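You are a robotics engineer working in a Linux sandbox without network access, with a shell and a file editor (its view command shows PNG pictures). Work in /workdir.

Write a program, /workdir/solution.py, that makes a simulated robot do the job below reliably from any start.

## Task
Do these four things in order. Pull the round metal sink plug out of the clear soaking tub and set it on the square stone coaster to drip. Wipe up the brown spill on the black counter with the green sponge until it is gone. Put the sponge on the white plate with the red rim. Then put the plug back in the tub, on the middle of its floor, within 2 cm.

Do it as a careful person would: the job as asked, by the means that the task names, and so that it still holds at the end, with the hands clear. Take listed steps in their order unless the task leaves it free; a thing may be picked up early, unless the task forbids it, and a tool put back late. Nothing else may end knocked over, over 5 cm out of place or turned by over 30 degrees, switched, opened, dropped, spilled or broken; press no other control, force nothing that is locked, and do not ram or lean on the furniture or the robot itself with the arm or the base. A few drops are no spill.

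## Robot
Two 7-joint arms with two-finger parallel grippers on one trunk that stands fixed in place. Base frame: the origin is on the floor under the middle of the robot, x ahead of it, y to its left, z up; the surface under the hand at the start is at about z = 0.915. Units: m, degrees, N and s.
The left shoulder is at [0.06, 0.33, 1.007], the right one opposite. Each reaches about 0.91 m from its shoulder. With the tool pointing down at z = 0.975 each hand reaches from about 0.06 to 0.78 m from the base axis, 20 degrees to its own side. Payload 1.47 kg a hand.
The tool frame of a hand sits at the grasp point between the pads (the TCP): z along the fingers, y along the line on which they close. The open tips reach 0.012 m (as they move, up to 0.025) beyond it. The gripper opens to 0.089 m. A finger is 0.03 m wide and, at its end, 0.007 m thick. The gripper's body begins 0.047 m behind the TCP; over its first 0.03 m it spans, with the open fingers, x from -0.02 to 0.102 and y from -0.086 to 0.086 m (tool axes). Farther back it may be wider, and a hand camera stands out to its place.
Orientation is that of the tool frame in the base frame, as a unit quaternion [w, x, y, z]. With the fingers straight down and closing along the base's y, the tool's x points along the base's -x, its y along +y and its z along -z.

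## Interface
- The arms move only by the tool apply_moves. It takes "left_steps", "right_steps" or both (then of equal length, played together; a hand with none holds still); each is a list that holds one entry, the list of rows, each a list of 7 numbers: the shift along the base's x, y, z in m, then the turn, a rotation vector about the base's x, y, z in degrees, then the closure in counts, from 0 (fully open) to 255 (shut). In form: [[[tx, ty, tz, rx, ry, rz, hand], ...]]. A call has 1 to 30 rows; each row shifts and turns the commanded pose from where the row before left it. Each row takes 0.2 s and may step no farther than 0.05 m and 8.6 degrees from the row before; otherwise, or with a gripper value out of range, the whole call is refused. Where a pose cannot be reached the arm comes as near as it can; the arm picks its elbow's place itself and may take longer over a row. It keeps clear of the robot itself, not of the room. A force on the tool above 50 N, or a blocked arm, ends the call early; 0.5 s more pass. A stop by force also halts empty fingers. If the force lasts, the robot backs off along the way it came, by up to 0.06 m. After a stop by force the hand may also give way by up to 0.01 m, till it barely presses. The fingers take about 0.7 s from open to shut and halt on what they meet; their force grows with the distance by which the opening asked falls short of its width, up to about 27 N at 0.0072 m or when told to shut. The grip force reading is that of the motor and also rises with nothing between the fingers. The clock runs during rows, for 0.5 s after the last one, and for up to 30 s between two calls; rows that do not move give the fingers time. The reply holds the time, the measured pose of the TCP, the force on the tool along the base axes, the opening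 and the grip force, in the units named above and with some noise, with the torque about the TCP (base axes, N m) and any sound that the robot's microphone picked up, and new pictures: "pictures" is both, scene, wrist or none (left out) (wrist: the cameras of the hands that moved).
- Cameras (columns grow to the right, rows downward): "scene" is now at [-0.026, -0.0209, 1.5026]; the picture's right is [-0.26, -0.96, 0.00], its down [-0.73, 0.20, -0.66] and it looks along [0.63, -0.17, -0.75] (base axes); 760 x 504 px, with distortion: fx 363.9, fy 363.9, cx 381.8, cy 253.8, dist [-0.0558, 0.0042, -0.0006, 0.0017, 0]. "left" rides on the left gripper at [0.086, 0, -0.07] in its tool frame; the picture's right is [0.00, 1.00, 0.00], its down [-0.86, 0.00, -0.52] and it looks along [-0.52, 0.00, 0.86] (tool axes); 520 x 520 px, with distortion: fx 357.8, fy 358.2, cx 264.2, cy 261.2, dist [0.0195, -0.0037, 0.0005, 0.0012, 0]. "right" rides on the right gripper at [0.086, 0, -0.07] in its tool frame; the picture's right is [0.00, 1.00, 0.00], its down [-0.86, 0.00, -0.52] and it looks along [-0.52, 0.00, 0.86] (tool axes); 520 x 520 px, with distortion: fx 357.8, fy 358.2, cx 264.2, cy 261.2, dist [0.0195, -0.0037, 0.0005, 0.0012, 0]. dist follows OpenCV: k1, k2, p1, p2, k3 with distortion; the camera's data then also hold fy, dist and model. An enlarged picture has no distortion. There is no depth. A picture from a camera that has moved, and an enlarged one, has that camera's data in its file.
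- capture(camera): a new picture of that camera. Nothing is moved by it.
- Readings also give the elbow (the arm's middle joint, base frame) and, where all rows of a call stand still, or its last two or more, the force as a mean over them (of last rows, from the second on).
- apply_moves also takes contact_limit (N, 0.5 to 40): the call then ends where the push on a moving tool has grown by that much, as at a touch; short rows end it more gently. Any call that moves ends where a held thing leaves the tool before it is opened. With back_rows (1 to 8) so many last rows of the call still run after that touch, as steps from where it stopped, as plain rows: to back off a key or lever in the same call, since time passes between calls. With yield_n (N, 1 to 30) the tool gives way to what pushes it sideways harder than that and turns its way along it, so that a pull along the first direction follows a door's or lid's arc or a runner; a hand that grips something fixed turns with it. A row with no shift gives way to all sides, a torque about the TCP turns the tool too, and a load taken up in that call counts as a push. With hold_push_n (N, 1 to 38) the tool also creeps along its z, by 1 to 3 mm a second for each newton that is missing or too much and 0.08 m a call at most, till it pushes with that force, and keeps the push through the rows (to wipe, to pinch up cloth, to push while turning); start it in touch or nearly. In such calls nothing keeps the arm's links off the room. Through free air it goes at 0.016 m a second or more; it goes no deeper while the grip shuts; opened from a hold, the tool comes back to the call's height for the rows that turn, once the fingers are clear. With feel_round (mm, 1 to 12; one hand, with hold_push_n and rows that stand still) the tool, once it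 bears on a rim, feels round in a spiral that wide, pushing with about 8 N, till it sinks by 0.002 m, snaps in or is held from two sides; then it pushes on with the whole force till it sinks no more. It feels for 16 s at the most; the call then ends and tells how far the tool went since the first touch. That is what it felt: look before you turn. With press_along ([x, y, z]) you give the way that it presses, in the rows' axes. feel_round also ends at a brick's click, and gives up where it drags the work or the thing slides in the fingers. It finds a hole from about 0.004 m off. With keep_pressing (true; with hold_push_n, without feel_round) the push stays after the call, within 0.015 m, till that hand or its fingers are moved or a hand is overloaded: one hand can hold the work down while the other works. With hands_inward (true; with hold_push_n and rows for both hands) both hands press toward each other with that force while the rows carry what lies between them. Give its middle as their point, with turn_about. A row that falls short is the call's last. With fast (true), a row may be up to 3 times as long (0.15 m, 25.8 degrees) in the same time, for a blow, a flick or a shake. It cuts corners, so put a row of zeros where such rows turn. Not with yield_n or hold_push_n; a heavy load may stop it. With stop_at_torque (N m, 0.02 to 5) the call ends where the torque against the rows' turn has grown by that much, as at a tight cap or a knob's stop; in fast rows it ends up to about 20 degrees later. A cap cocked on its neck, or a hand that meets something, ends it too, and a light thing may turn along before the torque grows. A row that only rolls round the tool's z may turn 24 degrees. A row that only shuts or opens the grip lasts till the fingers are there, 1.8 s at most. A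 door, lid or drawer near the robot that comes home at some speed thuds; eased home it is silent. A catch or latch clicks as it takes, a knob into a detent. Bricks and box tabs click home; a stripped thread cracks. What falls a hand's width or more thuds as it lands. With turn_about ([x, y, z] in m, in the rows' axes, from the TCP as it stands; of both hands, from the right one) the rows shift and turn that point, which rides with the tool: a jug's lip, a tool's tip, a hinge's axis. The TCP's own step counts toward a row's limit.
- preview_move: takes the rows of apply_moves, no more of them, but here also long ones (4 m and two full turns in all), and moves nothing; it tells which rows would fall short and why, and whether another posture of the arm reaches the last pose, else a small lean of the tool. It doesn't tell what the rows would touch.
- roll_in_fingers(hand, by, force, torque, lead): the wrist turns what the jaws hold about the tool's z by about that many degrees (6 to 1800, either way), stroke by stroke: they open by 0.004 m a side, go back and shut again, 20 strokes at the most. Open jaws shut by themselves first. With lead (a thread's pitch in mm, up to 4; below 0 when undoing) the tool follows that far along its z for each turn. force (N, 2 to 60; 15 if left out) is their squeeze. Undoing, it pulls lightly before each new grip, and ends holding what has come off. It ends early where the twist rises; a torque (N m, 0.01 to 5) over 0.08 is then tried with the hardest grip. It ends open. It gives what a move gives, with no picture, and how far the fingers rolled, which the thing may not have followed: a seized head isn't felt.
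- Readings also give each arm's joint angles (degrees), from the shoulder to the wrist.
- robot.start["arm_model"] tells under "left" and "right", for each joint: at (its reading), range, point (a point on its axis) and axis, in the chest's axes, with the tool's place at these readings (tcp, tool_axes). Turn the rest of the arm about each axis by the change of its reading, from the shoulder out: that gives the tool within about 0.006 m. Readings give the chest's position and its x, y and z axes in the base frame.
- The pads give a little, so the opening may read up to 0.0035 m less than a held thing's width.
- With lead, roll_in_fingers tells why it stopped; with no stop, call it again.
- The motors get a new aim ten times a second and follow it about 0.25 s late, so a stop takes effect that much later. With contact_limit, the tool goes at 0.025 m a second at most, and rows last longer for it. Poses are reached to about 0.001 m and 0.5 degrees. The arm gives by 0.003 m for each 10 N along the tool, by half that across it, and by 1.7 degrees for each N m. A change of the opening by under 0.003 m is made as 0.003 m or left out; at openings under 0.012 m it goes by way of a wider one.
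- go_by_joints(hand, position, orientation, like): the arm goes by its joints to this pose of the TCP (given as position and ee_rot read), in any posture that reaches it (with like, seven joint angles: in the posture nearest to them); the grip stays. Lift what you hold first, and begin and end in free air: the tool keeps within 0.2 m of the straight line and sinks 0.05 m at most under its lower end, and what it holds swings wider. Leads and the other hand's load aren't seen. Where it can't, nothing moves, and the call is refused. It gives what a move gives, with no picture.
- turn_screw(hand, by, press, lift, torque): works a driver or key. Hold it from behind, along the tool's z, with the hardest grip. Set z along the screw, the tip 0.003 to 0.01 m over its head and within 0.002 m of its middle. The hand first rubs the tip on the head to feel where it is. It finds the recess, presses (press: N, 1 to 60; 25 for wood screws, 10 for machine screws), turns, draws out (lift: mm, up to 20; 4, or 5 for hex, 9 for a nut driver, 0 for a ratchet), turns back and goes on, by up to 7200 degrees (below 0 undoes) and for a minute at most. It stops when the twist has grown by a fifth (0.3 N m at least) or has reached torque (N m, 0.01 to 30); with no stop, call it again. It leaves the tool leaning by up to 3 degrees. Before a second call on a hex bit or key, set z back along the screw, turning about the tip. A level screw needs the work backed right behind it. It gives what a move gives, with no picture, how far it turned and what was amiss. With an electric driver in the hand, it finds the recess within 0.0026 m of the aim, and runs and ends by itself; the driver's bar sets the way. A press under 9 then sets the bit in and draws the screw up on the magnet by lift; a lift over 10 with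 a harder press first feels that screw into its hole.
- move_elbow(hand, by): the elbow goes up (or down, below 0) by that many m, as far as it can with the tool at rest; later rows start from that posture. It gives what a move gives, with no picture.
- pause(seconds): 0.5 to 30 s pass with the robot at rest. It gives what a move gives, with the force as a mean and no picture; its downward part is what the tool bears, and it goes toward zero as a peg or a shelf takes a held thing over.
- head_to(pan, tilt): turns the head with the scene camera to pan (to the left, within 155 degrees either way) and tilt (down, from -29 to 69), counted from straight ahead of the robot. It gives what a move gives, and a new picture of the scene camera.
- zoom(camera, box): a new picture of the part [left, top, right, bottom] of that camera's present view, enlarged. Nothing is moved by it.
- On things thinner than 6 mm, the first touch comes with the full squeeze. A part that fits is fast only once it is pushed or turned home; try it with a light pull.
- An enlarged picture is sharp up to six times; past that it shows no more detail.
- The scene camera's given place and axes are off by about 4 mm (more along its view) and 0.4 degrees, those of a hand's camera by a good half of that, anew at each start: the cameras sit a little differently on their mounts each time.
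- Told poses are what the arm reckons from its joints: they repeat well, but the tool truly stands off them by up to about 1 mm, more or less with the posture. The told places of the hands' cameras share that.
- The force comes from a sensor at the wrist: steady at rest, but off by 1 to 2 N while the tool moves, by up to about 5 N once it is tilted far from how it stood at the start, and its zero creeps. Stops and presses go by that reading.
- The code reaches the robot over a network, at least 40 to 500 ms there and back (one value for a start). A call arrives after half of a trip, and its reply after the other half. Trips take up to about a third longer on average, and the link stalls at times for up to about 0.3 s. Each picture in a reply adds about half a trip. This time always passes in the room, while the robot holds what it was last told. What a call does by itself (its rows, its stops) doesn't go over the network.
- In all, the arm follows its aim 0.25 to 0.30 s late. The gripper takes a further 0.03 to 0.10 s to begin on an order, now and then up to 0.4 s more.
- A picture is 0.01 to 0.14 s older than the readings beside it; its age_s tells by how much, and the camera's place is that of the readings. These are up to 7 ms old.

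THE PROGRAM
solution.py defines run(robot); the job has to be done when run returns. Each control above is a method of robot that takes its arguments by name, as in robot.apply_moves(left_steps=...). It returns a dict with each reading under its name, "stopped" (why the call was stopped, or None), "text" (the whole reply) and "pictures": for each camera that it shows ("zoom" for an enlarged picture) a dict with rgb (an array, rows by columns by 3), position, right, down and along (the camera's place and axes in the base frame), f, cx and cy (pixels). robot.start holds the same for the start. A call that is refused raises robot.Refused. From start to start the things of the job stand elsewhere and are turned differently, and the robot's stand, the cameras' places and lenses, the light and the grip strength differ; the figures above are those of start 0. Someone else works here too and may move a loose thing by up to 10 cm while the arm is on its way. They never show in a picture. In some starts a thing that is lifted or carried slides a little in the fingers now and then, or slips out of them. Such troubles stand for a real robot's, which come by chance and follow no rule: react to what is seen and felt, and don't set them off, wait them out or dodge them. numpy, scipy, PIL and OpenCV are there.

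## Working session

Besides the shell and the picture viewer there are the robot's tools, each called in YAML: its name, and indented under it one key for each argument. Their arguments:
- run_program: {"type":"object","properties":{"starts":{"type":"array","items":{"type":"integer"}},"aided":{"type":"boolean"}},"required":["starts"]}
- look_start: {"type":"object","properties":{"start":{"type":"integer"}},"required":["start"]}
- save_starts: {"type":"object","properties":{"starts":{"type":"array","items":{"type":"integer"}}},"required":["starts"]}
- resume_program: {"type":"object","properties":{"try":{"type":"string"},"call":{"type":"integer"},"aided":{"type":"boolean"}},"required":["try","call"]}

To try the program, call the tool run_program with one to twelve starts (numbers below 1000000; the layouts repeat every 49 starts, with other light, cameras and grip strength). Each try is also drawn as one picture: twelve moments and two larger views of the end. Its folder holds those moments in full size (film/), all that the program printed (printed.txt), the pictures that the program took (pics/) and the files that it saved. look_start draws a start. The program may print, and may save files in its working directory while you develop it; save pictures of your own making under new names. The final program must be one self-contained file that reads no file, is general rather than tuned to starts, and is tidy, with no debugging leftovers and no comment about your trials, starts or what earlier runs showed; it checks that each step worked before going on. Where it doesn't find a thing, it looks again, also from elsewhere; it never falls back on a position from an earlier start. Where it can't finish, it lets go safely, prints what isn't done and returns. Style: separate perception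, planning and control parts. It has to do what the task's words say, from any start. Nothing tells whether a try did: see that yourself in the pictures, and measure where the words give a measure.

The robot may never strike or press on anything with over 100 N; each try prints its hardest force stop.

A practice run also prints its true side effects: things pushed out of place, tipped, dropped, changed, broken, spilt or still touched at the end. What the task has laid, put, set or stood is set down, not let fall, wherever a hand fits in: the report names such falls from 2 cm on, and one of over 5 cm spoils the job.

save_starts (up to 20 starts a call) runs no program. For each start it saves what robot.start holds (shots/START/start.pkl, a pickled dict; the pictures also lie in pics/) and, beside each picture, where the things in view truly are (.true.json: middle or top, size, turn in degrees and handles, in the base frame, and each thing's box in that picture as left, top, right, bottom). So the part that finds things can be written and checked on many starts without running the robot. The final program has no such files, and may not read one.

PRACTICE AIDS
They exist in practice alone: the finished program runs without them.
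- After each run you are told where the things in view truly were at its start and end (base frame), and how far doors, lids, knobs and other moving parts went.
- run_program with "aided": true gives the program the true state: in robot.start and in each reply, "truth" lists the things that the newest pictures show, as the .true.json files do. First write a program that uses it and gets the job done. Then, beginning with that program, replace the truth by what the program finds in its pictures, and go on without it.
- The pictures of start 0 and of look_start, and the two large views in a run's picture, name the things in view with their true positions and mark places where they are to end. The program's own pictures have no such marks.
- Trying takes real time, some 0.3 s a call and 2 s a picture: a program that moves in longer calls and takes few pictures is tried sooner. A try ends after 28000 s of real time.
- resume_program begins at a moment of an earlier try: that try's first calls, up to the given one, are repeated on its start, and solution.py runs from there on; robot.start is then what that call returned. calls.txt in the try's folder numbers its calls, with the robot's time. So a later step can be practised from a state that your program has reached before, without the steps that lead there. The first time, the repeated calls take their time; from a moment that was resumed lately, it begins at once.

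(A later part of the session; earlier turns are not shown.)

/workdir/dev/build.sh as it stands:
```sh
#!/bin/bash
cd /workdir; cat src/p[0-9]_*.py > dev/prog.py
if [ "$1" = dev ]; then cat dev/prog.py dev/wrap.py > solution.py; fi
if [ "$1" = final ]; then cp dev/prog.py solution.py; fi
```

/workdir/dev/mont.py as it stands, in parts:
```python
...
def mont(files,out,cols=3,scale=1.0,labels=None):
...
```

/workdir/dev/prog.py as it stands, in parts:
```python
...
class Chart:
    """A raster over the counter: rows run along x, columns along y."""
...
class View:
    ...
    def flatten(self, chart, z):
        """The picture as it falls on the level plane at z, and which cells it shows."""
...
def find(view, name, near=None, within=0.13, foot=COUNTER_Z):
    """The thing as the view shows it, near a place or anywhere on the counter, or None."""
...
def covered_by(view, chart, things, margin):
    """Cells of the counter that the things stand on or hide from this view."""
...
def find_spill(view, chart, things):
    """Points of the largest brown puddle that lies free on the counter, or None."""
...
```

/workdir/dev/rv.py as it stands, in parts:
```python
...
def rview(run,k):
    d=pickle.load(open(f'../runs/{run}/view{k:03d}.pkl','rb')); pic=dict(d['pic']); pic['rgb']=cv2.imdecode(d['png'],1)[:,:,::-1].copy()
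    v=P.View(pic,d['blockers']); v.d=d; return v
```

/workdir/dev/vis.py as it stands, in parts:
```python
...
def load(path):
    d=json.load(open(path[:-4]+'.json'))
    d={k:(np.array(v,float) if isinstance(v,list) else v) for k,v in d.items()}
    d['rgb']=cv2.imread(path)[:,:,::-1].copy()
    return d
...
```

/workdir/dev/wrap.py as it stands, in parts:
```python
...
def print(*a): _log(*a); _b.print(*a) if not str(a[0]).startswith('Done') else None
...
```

```bash
cd /workdir; cat src/p3_ctrl.py
```

```text
# ======================================================================================
# Control
# ======================================================================================

TRAVEL_Z = 1.05                 # an empty hand passes over everything at this height
PARKED = {"left": Pose(np.array([0.20, 0.58, 1.23]), 0.0), "right": Pose(np.array([0.20, -0.60, 1.23]), 0.0)}
PLUG_OPENING, SPONGE_GRIP = 0.040, 0.040
WIPE_FORCE = 6.0
ATTEMPTS, WIPE_ROUNDS = 8, 6


class Setback(Exception):
    """Something went wrong that a fresh look and another attempt may put right."""


class Lost(Setback):
    """A thing is not where it was thought to be."""

    def __init__(self, name):
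        super().__init__(f"the {name} is not where it was last seen")
        self.name = name


class Stuck(Exception):
    """The job cannot go on."""


class Arms:
    """Turns poses into rows, and keeps the newest readings."""

    def __init__(self, robot):
        self.robot = robot
        self.readings = robot.start
        self.closure = {"left": 0, "right": 0}

    def read(self, hand, name):
        return self.readings[f"{hand}_{name}"]

    def pose(self, hand):
        position = np.array(self.read(hand, "position"))
        w, x, y, z = self.read(hand, "ee_rot")
        axes = Rotation.from_quat([x, y, z, w]).as_matrix()
        along = axes[:, 2]
        lean = unit(bearing(along)) * np.degrees(np.arctan2(np.hypot(*along[:2]), -along[2]))
        side = Pose(position, 0.0, lean).axes.T @ axes[:, 0]
        twist = self.read(hand, "joint angles")[6] * SIDE[hand]
        return Pose(position, nearest_turn(-bearing(side), outward(hand, position) + twist), lean)

    def rows(self, hand, poses, step, least=1):
        rows, last = [], self.pose(hand)
        for goal in poses:
            turn = abs(goal.facing - last.facing) + np.linalg.norm(goal.lean - last.lean)
            count = int(np.ceil(max(np.linalg.norm(goal.position - last.position) / step, turn / 8.0, least)))
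            stages = [last.toward(goal, k / count) for k in range(count + 1)]
            for a, b in zip(stages, stages[1:]):
                spin = Rotation.from_matrix(b.axes @ a.axes.T).as_rotvec(degrees=True)
                rows.append([*(b.position - a.position).tolist(), *spin.tolist(), self.closure[hand]])
            last = goal
        return rows

    def play(self, rows, **options):
        """Runs the rows of one or both hands; returns why they were stopped, or None."""
        for first in range(0, max(map(len, rows.values())), 30):
            steps = {f"{hand}_steps": [rows[hand][first:first + 30]] for hand in rows}
            self.readings = self.robot.apply_moves(**steps, **options)
            if self.readings["stopped"]:
                break
        return self.readings["stopped"]

    def move(self, hand, poses, step=0.04):
        """A move through free air."""
        stopped = self.play({hand: self.rows(hand, poses, step)})
        if stopped or np.linalg.norm(self.pose(hand).position - poses[-1].position) > 0.012:
            raise Setback(f"the {hand} hand did not arrive: {stopped or 'out of reach'}")

    def feel(self, hand, pose, force):
        """A slow move that ends at a touch; returns how far it fell short of the pose."""
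        self.play({hand: self.rows(hand, [pose], 0.003)}, contact_limit=force)
        return float(np.linalg.norm(self.pose(hand).position - pose.position))

    def rub(self, hand, poses, force):
        """Follows the poses' x and y while pressing down; returns why it was stopped, or None."""
        rows = [[row[0], row[1], 0, 0, 0, 0, row[6]] for row in self.rows(hand, poses, 0.05)]
        return self.play({hand: rows}, hold_push_n=force)

    def aim_fingers(self, hand, opening):
        self.closure[hand] = int(round(255 * np.clip(1 - opening / FULL_OPENING, 0, 1)))

    def grip(self, hand, opening):
        self.aim_fingers(hand, opening)
        self.play({hand: [[0, 0, 0, 0, 0, 0, self.closure[hand]]] * 2})

    def travel(self, hand, goal):
        """Takes an empty hand to the goal, over the top of everything."""
        here = self.pose(hand)
        way = [goal]
        if distance(here.position, goal.position) > 0.04 or abs(here.facing - goal.facing) > 20:
            ends = [end.backed(max(0.0, TRAVEL_Z - end.position[2]) / -end.axes[2, 2]) for end in (here, goal)]
            way = ends + way
        self.move(hand, [leaned_to_reach(hand, pose) for pose in way])

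    def is_parked(self, hand):
        return np.linalg.norm(self.pose(hand).position - PARKED[hand].position) < 0.02

    def park(self, hand):
        if not self.is_parked(hand):
            here = self.pose(hand)
            lifted = leaned_to_reach(hand, here.backed(max(0.0, 1.12 - here.position[2])))
            self.move(hand, [lifted, PARKED[hand]])

    def park_both(self):
        """Swings both hands apart at once, from the poses that they start in."""
        count = max(len(self.rows(hand, [PARKED[hand]], 0.04)) for hand in PARKED)
        self.play({hand: self.rows(hand, [PARKED[hand]], 0.04, count) for hand in PARKED})


class Cameras:
    """Takes views, with the robot's own parts and its load marked as blockers."""

    def __init__(self, robot, arms):
        self.robot, self.arms = robot, arms
        self.pictures = dict(robot.start["pictures"])
        self.head_error = np.zeros(3)
        self.mounts = {}
        for hand in SIDE:
            pose, picture = arms.pose(hand), self.pictures[hand]
            self.mounts[hand] = {key: np.asarray(picture[key]) @ pose.axes for key in ("right", "down", "along")}
            self.mounts[hand]["position"] = pose.to_tool(picture["position"])

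    def turn_head(self, pan, tilt):
        self.pictures["scene"] = self.robot.head_to(pan=pan, tilt=tilt)["pictures"]["scene"]
        return self.view("scene", self.pictures["scene"], None)

    def blockers(self, camera, load):
        found = []
        for hand in SIDE:
            pose = self.arms.pose(hand)
            found += [pose.to_base(finger) for finger in finger_points(self.arms.read(hand, "gripper_width"))]
            if load and load.hand == hand:
                found.append(pose.to_base(load.foot + 1.15 * (load.hull - load.foot)))
            if camera == "scene":
                joints = [SHOULDER[hand], np.array(self.arms.read(hand, "elbow")),
                          pose.backed(WRIST_BACK).position, pose.backed(0.08).position]
                ball = 0.085 * np.vstack([np.eye(3), -np.eye(3)])
                found += [np.vstack([a + ball, b + ball]) for a, b in zip(joints, joints[1:])]
        return found

    def view(self, camera, picture, load):
        if camera == "scene":
            picture = {**picture, "position": picture["position"] - self.head_error}
        return View(picture, self.blockers(camera, load))

    def whole(self, camera, load=None):
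        return self.view(camera, self.robot.capture(camera=camera)["pictures"][camera], load)

    def close_up(self, camera, xy, half, load=None):
        """An enlarged view of the counter round xy."""
        lens = dict(self.pictures[camera])
        if camera in self.mounts:
            pose = self.arms.pose(camera)
            lens.update({key: pose.axes @ axis for key, axis in self.mounts[camera].items()})
            lens["position"] += pose.position
        ring = [np.asarray(xy) + half * unit(angle) for angle in range(0, 360, 30)]
        pixels = project(lens, prism(ring, COUNTER_Z, COUNTER_Z + 0.04), distort=False)
        size = np.array(lens["rgb"].shape[1::-1])
        pixels = np.clip(pixels[np.isfinite(pixels).all(axis=1)], 0, size)
        if len(pixels) == 0 or np.ptp(pixels, axis=0).min() < 20:
            return self.whole(camera, load)
        frame = [int(edge) for edge in (*pixels.min(axis=0), *pixels.max(axis=0))]
        return self.view(camera, self.robot.zoom(camera=camera, box=frame)["pictures"]["zoom"], load)


def vantage(hand, xy, height):
    """A pose from which the hand's camera looks straight down on xy, where there is least glare."""
    facing = outward(hand, xy)
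    return Pose(np.array([*(xy - 0.04 * unit(facing)), COUNTER_Z + height]), facing, 24.0 * unit(facing))


class Job:
    def __init__(self, robot):
        self.robot = robot
        self.arms = Arms(robot)
        self.cameras = Cameras(robot, self.arms)
        self.things = {}
        self.load = None
        self.terrain = None
        self.spill = None

    # ---- Finding things ----

    def others(self, *names):
        return [thing for name, thing in self.things.items() if name not in names]

    def spot(self, view, name, near=None, within=0.13):
        """Looks for a thing in a view, at the height of what it stands on."""
        movable = name in ("plug", "sponge")
        foot = support_z(self.others(name), near) if movable and near is not None else COUNTER_Z
        thing = find(view, name, near, within, foot)
        if thing and movable and support_z(self.others(name), thing.xy) != foot:
            thing = find(view, name, thing.xy, 0.015, support_z(self.others(name), thing.xy))
        return thing

    def look(self, hand, name, along_with=None):
        """Finds a thing near its last place with the hand's camera; returns how far off that was."""
        last = self.things[name]
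        half = max(MODELS[name].radius, 0.085)
        for take in (lambda: self.cameras.close_up(hand, last.xy, half, self.load),
                     lambda: self.cameras.whole(hand, self.load)):
            view = take()
            if along_with:
                other = self.spot(view, along_with, self.things[along_with].xy)
                self.things[along_with] = other or self.things[along_with]
            thing = self.spot(view, name, last.xy)
            if thing:
                self.things[name] = thing
                return distance(thing.xy, last.xy)
        raise Lost(name)

    def review(self):
        """Notes, from the head, which of the larger things have been moved; returns their names."""
        view = self.cameras.whole("scene", self.load)
        moved = [thing for thing in (find_moved(view, last) for last in self.others("plug")) if thing]
        for thing in moved:
            if "plug" in self.things and self.base_of("plug") == thing.name:
                plug = self.things["plug"]
                self.things["plug"] = replace(plug, xy=plug.xy + thing.xy - self.things[thing.name].xy)
            self.things[thing.name] = thing
        return {thing.name for thing in moved}

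    def clear_view(self):
        """Takes the hands out of the head's view of the counter; a load stays low over it."""
        for hand in SIDE:
            if self.load and self.load.hand == hand:
                x, y = self.spill.mean(axis=0)
                self.carry(np.array([x - 0.03, SIDE[hand] * (abs(y) + 0.19)]), self.arms.pose(hand).facing)
            else:
                self.arms.park(hand)

    def search_views(self, near=None):
        """Views of the counter: from above a thing's last place, from the head, then from the free hands."""
        if near is not None and not self.load:
            hand = min(SIDE, key=lambda hand: strain(hand, [near], TRAVEL_Z))
            self.use(hand)
            self.arms.travel(hand, vantage(hand, near, 0.22))
            yield self.cameras.whole(hand)
        self.clear_view()
        yield self.cameras.whole("scene", self.load)
        for hand, side in SIDE.items():
            if not (self.load and self.load.hand == hand):
                for x, y in ((0.56, 0.10), (0.38, 0.10), (0.40, 0.32), (0.62, 0.30)):
                    self.arms.travel(hand, vantage(hand, np.array([x, side * y]), 0.26))
                    yield self.cameras.whole(hand, self.load)
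                self.arms.park(hand)

    def search(self, name):
        """Looks over the whole counter for a thing."""
        last = self.things.get(name)
        for view in self.search_views(last and last.xy):
            thing = self.spot(view, name)
            if thing:
                self.things[name] = thing
                return
        raise Stuck(f"the {name} is nowhere to be seen")

    def survey(self):
        self.arms.park_both()
        overview = self.cameras.turn_head(0.0, 52.0)
        for name in ("plate", "coaster", "sponge", "tub"):
            self.things[name] = self.spot(overview, name)
            if self.things[name] is None:
                del self.things[name]
                self.search(name)
        tub = self.things["tub"]
        closer = self.cameras.close_up("scene", tub.xy, 0.13)
        self.things["tub"] = tub = self.spot(closer, "tub", tub.xy, 0.04) or tub
        self.things["plug"] = self.spot(closer, "plug", tub.xy, 0.05) or Thing("plug", tub.xy, 0.0, COUNTER_Z, 0.0)
        self.search_spill(overview)
        self.terrain = map_terrain(overview, self.others(), self.spill)

    def search_spill(self, overview):
        chart = Chart(WORK_LOW, WORK_HIGH, 0.003)
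        self.spill = find_spill(overview, chart, self.others())
        if self.spill is None:
            found = (find_spill(view, chart, self.others()) for view in self.search_views())
            self.spill = next((spill for spill in found if spill is not None), None)
        if self.spill is None:
            raise Stuck("the spill is nowhere to be seen")

    # ---- Taking, carrying and setting down ----

    def use(self, hand):
        self.arms.park("right" if hand == "left" else "left")

    def close_in(self, hand, name, grasp_for):
        """Brings the open hand near a thing in two stages, looking again at each; returns the grasp."""
        self.use(hand)
        for back in (0.11, 0.05):
            for _ in range(3):
                self.arms.travel(hand, grasp_for(self.things[name]).backed(back))
                base = self.base_of(name)
                if self.look(hand, name, base if back > 0.1 else None) < 0.025:
                    break
        grasp = grasp_for(self.things[name])
        self.arms.move(hand, [leaned_to_reach(hand, grasp.backed(0.05))], 0.02)
        return grasp

    def base_of(self, name):
        under = [t.name for t in self.others("plug", "sponge") if t.gap(self.things[name].xy) < 0.02]
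        return under[0] if under else None

    def holding(self):
        hand = self.load.hand
        opening = self.arms.read(hand, "gripper_width")
        if self.load.name == "plug":
            return 0.012 < opening < 0.030
        return self.arms.read(hand, "finger_force") > 2.5

    def check_load(self):
        """Notes a load that has left the fingers as lying under the hand."""
        if self.load and not self.holding():
            load, self.load = self.load, None
            pose = self.arms.pose(load.hand)
            xy = load.place(pose)[0]
            self.things[load.name] = Thing(load.name, xy, pose.facing, support_z(self.others(), xy), 0.0)
            raise Setback(f"the {load.name} is not in the fingers")

    def take(self, hand, name, grasp, opening):
        short = self.arms.feel(hand, grasp, 4.0)
        if short > 0.012:
            raise Setback(f"the fingers met something above the {name}")
        if self.arms.readings["stopped"]:
            self.arms.move(hand, [self.arms.pose(hand).backed(0.002)])
        if name == "sponge" and self.look(hand, name) > 0.010:
            raise Setback("the sponge does not lie between the fingers")
        self.arms.grip(hand, opening)
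        self.load = Load.taken(hand, self.things.pop(name), self.arms.pose(hand))
        self.check_load()

    def take_plug(self, goal):
        z = COUNTER_Z + 0.042
        hand = min(SIDE, key=lambda hand: strain(hand, [self.things["plug"].xy, goal], z))
        self.arms.aim_fingers(hand, PLUG_OPENING)

        def grasp_for(plug):
            return plug_grasp(hand, plug, max(lean_needed(hand, xy, z + 0.01) for xy in (plug.xy, goal)))

        self.take(hand, "plug", self.close_in(hand, "plug", grasp_for), 0.0)

    def take_sponge(self, goal, slack):
        """Takes the sponge with plumb fingers, in a hand that gets to the goal with at most `slack` of lean.

        Where no hand can do both, the sponge is first set down at a place between.
        """
        z = COUNTER_Z + 0.034
        for _ in range(3):
            xy = self.things["sponge"].xy
            able = [hand for hand in SIDE if lean_needed(hand, goal, z + 0.01) <= slack]
            carrier = min(able or SIDE, key=lambda hand: strain(hand, [xy, goal], z))
            hand = carrier if lean_needed(carrier, xy, z) < 4 else min(SIDE, key=lambda h: strain(h, [xy], z))
            self.arms.aim_fingers(hand, FULL_OPENING)
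            grasp = self.close_in(hand, "sponge", lambda sponge: sponge_grasp(hand, sponge))
            self.take(hand, "sponge", grasp, SPONGE_GRIP)
            if hand == carrier and np.linalg.norm(grasp.lean) < 4.5:
                return
            self.set_aside({hand, carrier})
        raise Setback("the sponge could not be brought within easy reach")

    def set_aside(self, hands):
        pose = self.arms.pose(self.load.hand)
        spot = free_spot(self.terrain, self.others(), self.spill, self.load.place(pose)[0], hands)
        if spot is None:
            raise Stuck("there is no free place on the counter")
        turn = outward(self.load.hand, spot) - outward(self.load.hand, pose.position)
        self.carry(spot, pose.facing + turn)
        self.set_down(spot, COUNTER_Z)

    def carry(self, goal, facing):
        """Takes the load over the goal, as low as is safe."""
        load = self.load
        here = self.arms.pose(load.hand)
        start, lowest = load.place(here)
        route = plan_route(self.terrain, self.others(), load.radius, start, goal)
        route = np.vstack([route[:-1:4], route[-1:]])
        facings = np.linspace(here.facing, facing, len(route))
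        poses = [load.pose_at(point[:2], point[2], turn) for point, turn in zip(route, facings)]
        try:
            if route[0, 2] > lowest + 0.003:
                self.arms.move(load.hand, poses[:1], 0.015)
                self.check_load()
            self.arms.move(load.hand, poses[1:], 0.025)
        finally:
            self.check_load()

    def set_down(self, xy, z):
        """Lowers the load till it rests at height z, lets go and backs off."""
        load, hand = self.load, self.load.hand
        facing = self.arms.pose(hand).facing
        self.arms.feel(hand, load.pose_at(xy, z - 0.012, facing), 3.0)
        self.check_load()
        pose = self.arms.pose(hand)
        if load.place(pose)[1] > z + 0.025:
            raise Setback(f"the {load.name} met something on its way down")
        self.release()

    def release(self):
        load, self.load = self.load, None
        pose = self.arms.pose(load.hand)
        xy = load.place(pose)[0]
        self.things[load.name] = Thing(load.name, xy, pose.facing, support_z(self.others(), xy), 0.0)
        self.arms.grip(load.hand, PLUG_OPENING if load.name == "plug" else FULL_OPENING)
        self.arms.move(load.hand, [leaned_to_reach(load.hand, pose.backed(0.11))], 0.02)

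    def deliver(self, base):
        """Sets the load on the middle of the coaster, plate or tub; returns how far off it ends."""
        name, hand = self.load.name, self.load.hand
        for _ in range(4):
            goal = self.things[base].xy
            self.carry(goal, outward(hand, goal))
            if self.look(hand, base) < 0.02:
                break
        goal = self.things[base].xy
        self.carry(goal, self.arms.pose(hand).facing)
        self.set_down(goal, support_z(self.others(), goal))
        self.look(hand, name, base)
        return distance(self.things[name].xy, self.things[base].xy)

    def persist(self, attempt):
        """Repeats an attempt till it reports success, searching for whatever gets lost."""
        missing = None
        for _ in range(ATTEMPTS):
            try:
                if missing:
                    self.search(missing)
                    missing = None
                if attempt():
                    return
            except Lost as lost:
                print(f"Looking again: {lost}.")
                missing = lost.name
            except Setback as setback:
                print(f"Trying again: {setback}.")
        raise Stuck("too many attempts failed")

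    # ---- The four steps ----

    def put_plug(self, base, tolerance):
        def attempt():
            if not self.load:
                self.take_plug(self.things[base].xy)
            return self.deliver(base) < tolerance

        self.persist(attempt)

    def put_sponge(self):
        def attempt():
            goal = self.things["plate"].xy
            if self.load and lean_needed(self.load.hand, goal, COUNTER_Z + 0.044) > 21:
                self.set_aside(set(SIDE))
            if not self.load:
                self.take_sponge(goal, 21)
            return self.deliver("plate") < 0.03

        self.persist(attempt)

    def measure_spill(self):
        """Looks at the spill from straight above, which also shows the head camera's error there."""
        middle = self.spill.mean(axis=0)
        hand = min(SIDE, key=lambda hand: strain(hand, [middle], COUNTER_Z + 0.03))
        self.use(hand)
        self.arms.aim_fingers(hand, FULL_OPENING)
        self.arms.travel(hand, vantage(hand, middle, 0.18))
        spill = find_spill(self.cameras.whole(hand), Chart.around(middle, 0.15, 0.002), self.others())
        if spill is not None and distance(spill.mean(axis=0), middle) < 0.03:
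            self.cameras.head_error[:2] += middle - spill.mean(axis=0)
            self.spill = spill
        return True

    def wipe_spill(self):
        self.persist(self.measure_spill)
        mess = Mess(self.spill)

        def attempt():
            if not self.load:
                self.take_sponge(mess.middle, 0.0)
            while True:
                self.clear_view()
                self.review()
                mess.inspect(self.cameras.close_up("scene", mess.middle, 0.16, self.load), self.others())
                if mess.gone() or mess.rounds == WIPE_ROUNDS:
                    return True
                self.wipe_once(mess)

        self.persist(attempt)
        if mess.area(mess.puddles) > 2e-4:
            raise Stuck("some of the spill does not come off")

    def wipe_once(self, mess):
        load, hand, chart = self.load, self.load.hand, mess.chart
        ground = self.terrain.chart.index(chart.xy)
        low = self.terrain.inside[ground] < 0.005
        tall = self.terrain.clutter[ground]
        for thing in self.others():
            if MODELS[thing.name].height > 0.04:
                tall = tall | (thing.gap(chart.xy) < 0.008)
            else:
                low = low | (thing.gap(chart.xy) < 0.003)
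        mess.dirt[chart.gap_to(low | tall) < 0.006] = 0.0
        ahead = outward(hand, mess.middle)
        facing = self.arms.pose(hand).facing
        facings = sorted(ahead + np.arange(-90, 90, 10), key=lambda turn: abs(turn - facing))
        wipe = plan_wipe(chart, mess.dirt, low, tall, facings)
        if wipe is None:
            raise Stuck("there is no room to wipe")
        self.carry(wipe.path[0], wipe.facing)
        self.arms.feel(hand, load.pose_at(wipe.path[0], COUNTER_Z - 0.01, wipe.facing), 3.0)
        self.check_load()
        if load.place(self.arms.pose(hand))[1] > COUNTER_Z + 0.010:
            self.release()
            raise Setback("the sponge has sagged in the fingers")
        poses = [load.pose_at(xy, COUNTER_Z, wipe.facing) for xy in resampled(wipe.path, 0.02)[1:]]
        stopped = self.arms.rub(hand, poses, WIPE_FORCE)
        self.check_load()
        if stopped:
            raise Setback(f"the wiping was stopped: {stopped}")
        mess.wiped(wipe)

    def check_result(self):
        """A last look with the hands away; what has been moved since is put right."""
        self.clear_view()
        self.review()
        if distance(self.things["sponge"].xy, self.things["plate"].xy) > 0.04:
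            self.put_sponge()

    # ---- The whole ----

    def let_go(self):
        """Sets down what is held, as gently as can be, and takes the hands away."""
        try:
            if self.load:
                self.set_aside({self.load.hand})
        except (Setback, Stuck, self.robot.Refused):
            if self.load:
                pose = self.arms.pose(self.load.hand)
                self.arms.feel(self.load.hand, pose.raised(COUNTER_Z + 0.02 - pose.position[2]), 3.0)
                self.release()
        for hand in SIDE:
            self.arms.park(hand)

    def work(self):
        steps = [("finding the things", self.survey),
                 ("setting the plug on the coaster", lambda: self.put_plug("coaster", 0.014)),
                 ("wiping up the spill", self.wipe_spill),
                 ("putting the sponge on the plate", self.put_sponge),
                 ("putting the plug back in the tub", lambda: self.put_plug("tub", 0.010)),
                 ("checking the result", self.check_result)]
        for number, (title, step) in enumerate(steps):
            try:
                step()
                print(f"Done: {title}.")
            except (Setback, Stuck, self.robot.Refused) as trouble:
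                print(f"Not done: {', '.join(title for title, _ in steps[number:])} ({trouble}).")
                break
        try:
            self.let_go()
        except (Setback, self.robot.Refused) as trouble:
            print(f"The hands could not be parked: {trouble}.")


def run(robot):
    Job(robot).work()
```

```bash
cd /workdir; cat dev/wrap.py; cat dev/rv.py dev/rep.py dev/t_terr2.py dev/t_mess.py dev/showv.py; ls tries 2>/dev/null | head -50; ls
```

```text
# ---- development wrapper ----
import pickle as _pk, os as _os, time as _time
import builtins as _b
_LOG = open('log.txt', 'w', buffering=1)
def _log(*a): _b.print(*a, file=_LOG)
def print(*a): _log(*a); _b.print(*a) if not str(a[0]).startswith('Done') else None
_TN = {'plug': 'plug', 'tub': 'soak tub', 'coaster': 'travertine coaster', 'sponge': 'green sponge', 'plate': 'side plate'}
_S = {'truth': {}, 'n': 0, 'clock': 0, 'views': 0}
class _R:
    def __init__(s, r): s._r = r; s.start = r.start; s.Refused = r.Refused; s._note(r.start)
    def _note(s, rep):
        if rep.get('pictures') and 'truth' in rep:
            _S['now'] = {t['name']: t for t in rep['truth']}
            for t in rep['truth']:
                n = t['name']
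                if n in _TN.values():
                    o = _S['truth'].get(n); c = t.get('centre') or t.get('top')
                    if o and distance(c, o.get('centre') or o.get('top')) > 0.004:
                        _log('   TRUTH moved' if n not in ('plug', 'green sponge') else '   truth', n, o.get('centre') or o.get('top'), '->', c, 'tilt', t.get('tilt'))
                    _S['truth'][n] = t
    def __getattr__(s, name):
        f = getattr(s._r, name)
        def g(**k):
            rep = f(**k); _S['n'] += 1; s._note(rep); _S['clock'] = rep.get('clock', _S['clock'])
            if name == 'apply_moves':
                h = 'left' if 'left_steps' in k else 'right'
                st = rep['stopped']
                _log('  #%d t%.0f %s n%d %s p%s F%s w%.4f ff%.1f q4 %.0f q7 %.0f el%s %s' % (_S['n'], rep['clock'], h[0], len(k[h + '_steps'][0]), {a: b for a, b in k.items() if 'steps' not in a} or '', rep[h + '_position'], rep[h + '_force'], rep[h + '_gripper_width'], rep[h + '_finger_force'], rep[h + '_joint angles'][3], rep[h + '_joint angles'][6], np.round(rep[h + '_elbow'], 2).tolist(), 'touch' if st and 'as much as was asked' in st else ('STOP ' + st if st else '')))
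                for line in rep['text'].split('\n'):
                    if 'sound' in line or 'heard' in line or 'short' in line: _log('   NOTE', line)
            return rep
        return g
_vinit = View.__init__
def _vi(self, picture, blockers=()):
    _vinit(self, picture, blockers); _S['views'] += 1; self.id = _S['views']
    _pk.dump({'pic': {k: v for k, v in picture.items() if k != 'rgb'}, 'png': cv2.imencode('.png', np.asarray(picture['rgb'])[:, :, ::-1])[1], 'blockers': list(blockers), 'truth': dict(_S['truth']), 'now': list(_S.get('now', {})), 'call': _S['n']}, open('view%03d.pkl' % self.id, 'wb'))
View.__init__ = _vi
_find = find
def find(view, name, near=None, within=0.13, foot=COUNTER_Z):
    m = MODELS[name]; MODELS[name] = m._replace(least=-9)
    t = _find(view, name, near, within, foot); MODELS[name] = m
    T = _S['truth'].get(_TN[name]); e = ''
    if T:
        c = T.get('centre') or T.get('top'); e = 'err %s%s' % (np.round((t.xy - c[:2]) * 1000).astype(int).tolist(), '' if _TN[name] in _S.get('now', {}) else ' (old)')
        if T.get('tilt'): e += ' TILT %s' % T['tilt']
    _log('   FIND v%d %s near %s foot %.3f -> %s yaw %.0f score %.2f %s %s' % (view.id, name, None if near is None else np.round(near, 3).tolist(), foot, np.round(t.xy, 3).tolist(), t.yaw, t.score, e, '' if t.score >= m.least else 'MISS'))
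    return t if t.score >= m.least else None
_insp = Mess.inspect
def _in(self, view, things):
    pre = self.dirt.max(); _insp(self, view, things)
    _log('   MESS v%d round %d predicted %.4f puddles %d dirt %.3f cells %d' % (view.id, self.rounds, pre, self.puddles.sum(), self.dirt.max(), (self.dirt > 0.01).sum()))
    im = self.last[0].copy(); im2 = im.copy(); im2[self.dirt > 0.01] = (0, 0, 255); im2[self.dirt > 0.029] = (0, 255, 0); im2[self.dirt > 0.09] = (255, 255, 0); im2[self.puddles] = (255, 0, 0)
    cv2.imwrite('mess%d.png' % self.rounds, np.hstack([im, im2])[::-1, ::-1, ::-1].astype(np.uint8))
Mess.inspect = _in
_pw = plan_wipe
def plan_wipe(*a):
    t = _time.time(); w = _pw(*a)
    if w: _log('   WIPE facing %.0f length %.2f left %.3f  (%.1fs)' % (w.facing, np.linalg.norm(np.diff(w.path, axis=0), axis=1).sum(), w.left.max(), _time.time() - t))
    return w
def run(robot):
    job = Job(_R(robot)); job.work()
    if job.spill is not None and not job.load:
        job.arms.aim_fingers('left', FULL_OPENING)
        job.arms.travel('left', vantage('left', job.spill.mean(axis=0), 0.18)); v = job.cameras.whole('left')
        cv2.imwrite('after.png', v.rgb[:, :, ::-1].astype(np.uint8)); job.arms.park('left')

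_fm = find_moved
def find_moved(view, last):
    t = _fm(view, last)
    if t: _log('   REVIEW v%d %s %s -> %s' % (view.id, last.name, np.round(last.xy, 3), np.round(t.xy, 3)))
    return t
import pickle, cv2, numpy as np, prog as P
def rview(run,k):
    d=pickle.load(open(f'../runs/{run}/view{k:03d}.pkl','rb')); pic=dict(d['pic']); pic['rgb']=cv2.imdecode(d['png'],1)[:,:,::-1].copy()
    v=P.View(pic,d['blockers']); v.d=d; return v
"""Short report on a batch of runs: python3 dev/rep.py 009"""
import sys,glob,re,os
for d in sorted(glob.glob('/workdir/runs/%s_*'%sys.argv[1]),key=lambda d:int(d.split('start')[-1])):
    f=d+'/log.txt'
    if not os.path.exists(f): print(d,'no log'); continue
    L=open(f).read().split('\n'); low={}
    for l in L:
        m=re.search(r'FIND v(\d+) (\w+) near (.*?) foot.*score (\S+)',l)
        if m and m[3]!='None': low[m[2]]=min(low.get(m[2],(9,0)),(float(m[4]),int(m[1])))
    print('==',os.path.basename(d),'rounds',sum('WIPE' in l for l in L),' '.join('%s %.2f(v%d)'%(k[:3],*v) for k,v in low.items()))
    for l in L:
        e=re.search(r'err \[(-?\d+), (-?\d+)\] *$',l)
        if re.search(r'MISS|TRUTH|NOTE|STOP|again|Not done|TILT [1-9]\d|INJECT|REVIEW|could not',l) or (e and max(abs(int(e[1])),abs(int(e[2])))>22): print('  ',l.strip()[:int(sys.argv[2]) if len(sys.argv)>2 else 170])
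from rv import *
from mont import mont
import glob,os,sys
ims=[];labs=[]
for d in sorted(glob.glob('../runs/00[789]_*'))[int(sys.argv[1]):int(sys.argv[2])]:
    run=os.path.basename(d); v=rview(run,1)
    th=[P.find(v,n) for n in ('plate','coaster','sponge','tub')]
    sp=P.find_spill(v,P.Chart(P.WORK_LOW,P.WORK_HIGH,0.003),th)
    T=P.map_terrain(v,th,sp); ch=P.Chart(P.WORK_LOW,P.WORK_HIGH,0.003); im=v.flatten(ch,0.915)[0]; ix=T.chart.index(ch.xy)
    for m,c in ((T.clutter[ix],(255,0,255)),(T.inside[ix]>0,(0,255,255))): im[m&~P.ndimage.binary_erosion(m)]=c
    ims.append(im[::-1,::-1,::-1].astype(np.uint8).copy()); labs.append(run)
mont(ims,'m1.png',4,1.0,labs)
from rv import *
run='007_start4'
th=[P.Thing('tub',np.array([0.49,0.02]),90,0.915,1),P.Thing('coaster',np.array([0.263,0.035]),5,0.915,1)]
sp=P.find_spill(rview(run,8),P.Chart.around((0.47,0.23),0.15,0.002),th)
m=P.Mess(sp,rview(run,9),th)
for k in range(12,20):
    m.dirt*=0; m.inspect(rview(run,k),th); print(k,m.dirt.max().round(4),(m.dirt>0.01).sum(),(m.dirt>0.0).sum())
import sys
from rv import *
from mont import mont
ims=[];labs=[]
for a in sys.argv[3:]:
    run,ks=a.split(':')
    for k in ks.split(','):
        v=rview(run,int(k)); im=v.rgb.copy(); e=cv2.Canny((v.clear*255).astype(np.uint8),50,100)>0; im[e]=(255,0,255)
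        s=480/max(im.shape[:2]); ims.append(cv2.resize(im[:,:,::-1].astype(np.uint8),None,fx=s,fy=s,interpolation=cv2.INTER_AREA)); labs.append(run+' v'+k)
mont(ims,'m1.png',int(sys.argv[1]),float(sys.argv[2]),labs)
dev
pics
runs
shots
solution.py
src
start0
```

```bash
cd /workdir/dev; ./build.sh dev; ls ../runs; cat mont.py; python3 t_terr2.py 7 19; ls ../runs/009_start20 | head -80
```

```text
003_start4
004_start4
005_start4
006_start4
007_start4
008_start22
008_start23
008_start24
008_start27
008_start8
008_start9
009_start0
009_start1
009_start10
009_start14
009_start17
009_start18
009_start2
009_start20
009_start25
009_start26
009_start3
009_start5
010_start2
import sys,cv2,numpy as np
def mont(files,out,cols=3,scale=1.0,labels=None):
    ims=[cv2.imread(f) if isinstance(f,str) else f for f in files]
    h=max(i.shape[0] for i in ims);w=max(i.shape[1] for i in ims)
    rows=(len(ims)+cols-1)//cols
    M=np.zeros((rows*h,cols*w,3),np.uint8)
    for k,i in enumerate(ims):
        i=i.copy()
        lab=labels[k] if labels else (files[k][-28:] if isinstance(files[k],str) else str(k))
        cv2.putText(i,lab,(5,18),0,0.55,(0,255,255),2)
        M[k//cols*h:k//cols*h+i.shape[0],k%cols*w:k%cols*w+i.shape[1]]=i
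    if scale!=1: M=cv2.resize(M,None,fx=scale,fy=scale,interpolation=cv2.INTER_AREA)
    cv2.imwrite(out,M)
if __name__=='__main__':
    mont(sys.argv[4:],sys.argv[1],int(sys.argv[2]),float(sys.argv[3]))
after.png
calls.txt
film
film.png
log.txt
mess0.png
mess1.png
mess2.png
mess3.png
mess4.png
mess5.png
mess6.png
pics
printed.txt
solution.py
view001.pkl
view002.pkl
view003.pkl
view004.pkl
view005.pkl
view006.pkl
view007.pkl
view008.pkl
view009.pkl
view010.pkl
view011.pkl
view012.pkl
view013.pkl
view014.pkl
view015.pkl
view016.pkl
view017.pkl
view018.pkl
view019.pkl
view020.pkl
view021.pkl
view022.pkl
view023.pkl
view024.pkl
view025.pkl
view026.pkl
view027.pkl
view028.pkl
view029.pkl
view030.pkl
view031.pkl
view032.pkl
view033.pkl
view034.pkl
view035.pkl
```

View /workdir/dev/m1.png

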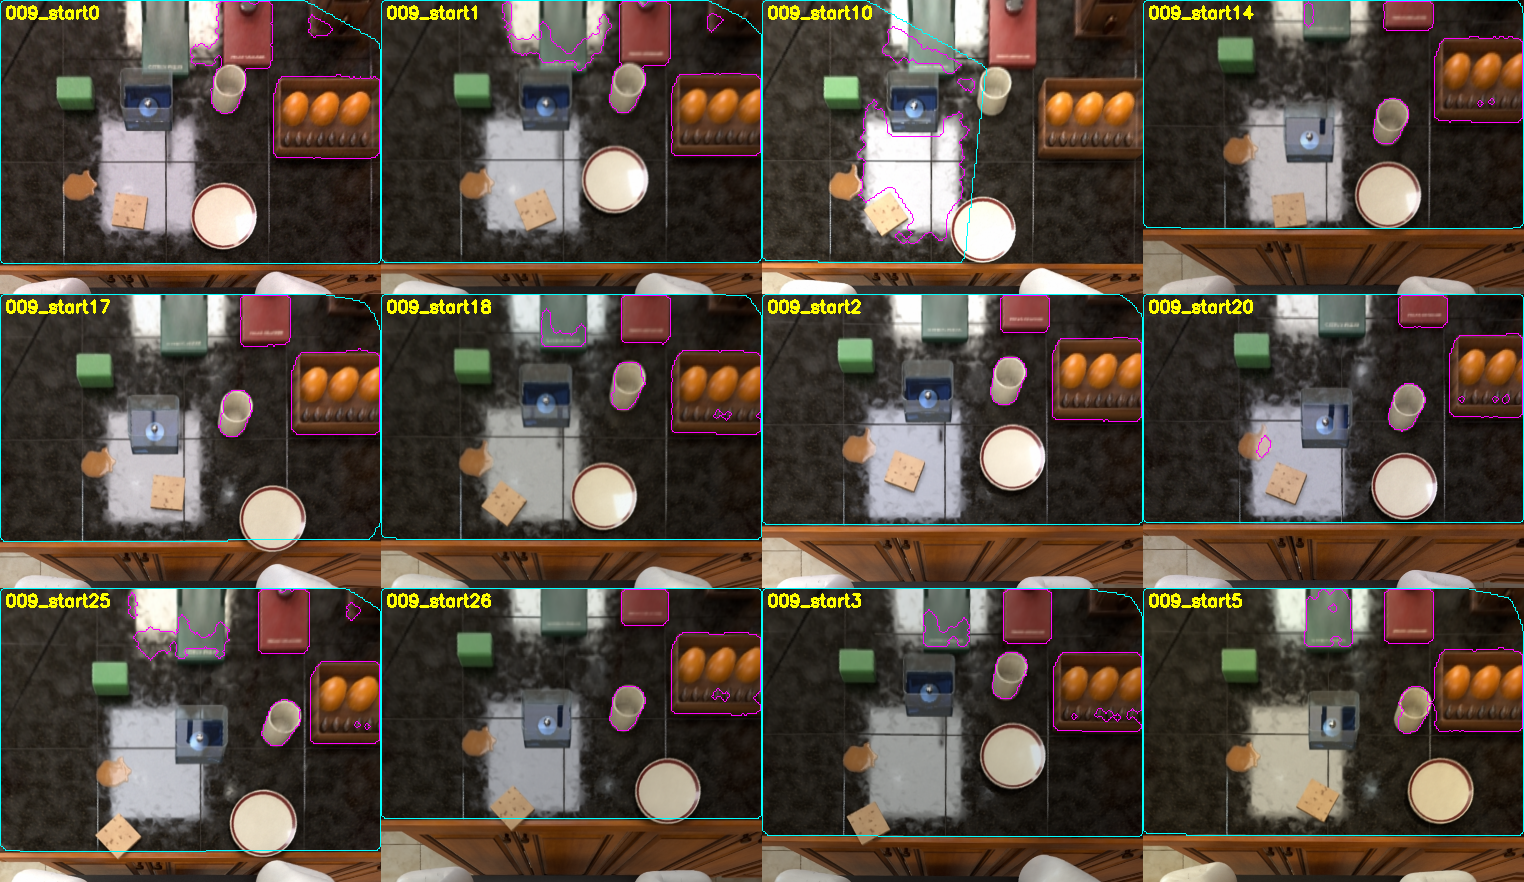

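```bash
cd /workdir/dev; cat > t_terr3.py <<'E'
from rv import *
from mont import mont
import glob,os,sys,pickle
cache={}
if os.path.exists('/tmp/th.pkl'): cache=pickle.load(open('/tmp/th.pkl','rb'))
def off_counter(rgb, usable):
    level = rgb.max(axis=-1)
    dark = np.median(rgb[usable & (level < 85)], axis=0)
    shiny = usable & (level > 100) & (np.ptp(rgb, axis=-1) < 0.3 * level)
    glare = np.median(rgb[shiny], axis=0) - dark if shiny.sum()>50 else np.ones(3)
    glare /= np.linalg.norm(glare)
    off = rgb - dark
    along = off @ glare
    return off - along[..., None] * glare, along, dark, glare
ims=[];labs=[]
for d in sorted(glob.glob('../runs/00[789]_*'))[int(sys.argv[1]):int(sys.argv[2])]:
    run=os.path.basename(d); v=rview(run,1)
    if run not in cache:
        th=[P.find(v,n) for n in ('plate','coaster','sponge','tub')]
        sp=P.find_spill(v,P.Chart(P.WORK_LOW,P.WORK_HIGH,0.003),th); cache[run]=(th,sp)
    th,sp=cache[run]
    ch=P.Chart(P.WORK_LOW,P.WORK_HIGH,0.003); im,seen=v.flatten(ch,0.915)
    known=P.covered_by(v,ch,th,0.012)
    res,along,dark,glare=off_counter(im,seen&~known&(ch.xy[...,0]>0.2)&(ch.xy[...,0]<0.7))
    r=np.linalg.norm(res,axis=-1)/(6+0.03*np.abs(along))
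    print(run,dark,glare.round(3))
    ims.append(np.clip(cv2.applyColorMap(np.clip(r*85,0,255).astype(np.uint8),cv2.COLORMAP_JET),0,255)[::-1,::-1].copy()); labs.append(run)
pickle.dump(cache,open('/tmp/th.pkl','wb'))
mont(ims,'m1.png',4,1.0,labs)
E
python3 t_terr3.py 3 19
```

```text
008_start24 [35.310837 30.704288 25.161737] [0.562 0.578 0.592]
008_start27 [36.38787  31.877506 26.960896] [0.547 0.563 0.619]
008_start8 [39.905453 33.256065 25.781912] [0.57  0.578 0.584]
008_start9 [40.524994 35.76129  30.297764] [0.553 0.566 0.611]
009_start0 [43.01814  35.183914 29.511345] [0.565 0.555 0.61 ]
009_start1 [37.12783  32.144863 26.018   ] [0.552 0.569 0.609]
009_start10 [50.16273  43.791386 35.714085] [0.561 0.573 0.598]
009_start14 [35.64582  29.731482 22.228615] [0.57  0.567 0.595]
009_start17 [42.637592 36.980206 31.17297 ] [0.57  0.567 0.594]
009_start18 [34.964417 30.40755  23.70819 ] [0.562 0.581 0.589]
009_start2 [42.06509  36.21844  30.067762] [0.541 0.562 0.626]
009_start20 [36.2156   31.012661 25.959904] [0.552 0.564 0.614]
009_start25 [42.91108  37.498215 30.605844] [0.545 0.568 0.616]
009_start26 [33.72942  29.459904 22.585869] [0.547 0.567 0.616]
009_start3 [30.341679 26.275745 20.16299 ] [0.552 0.58  0.599]
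009_start5 [38.396015 32.714397 22.624935] [0.594 0.592 0.545]
```

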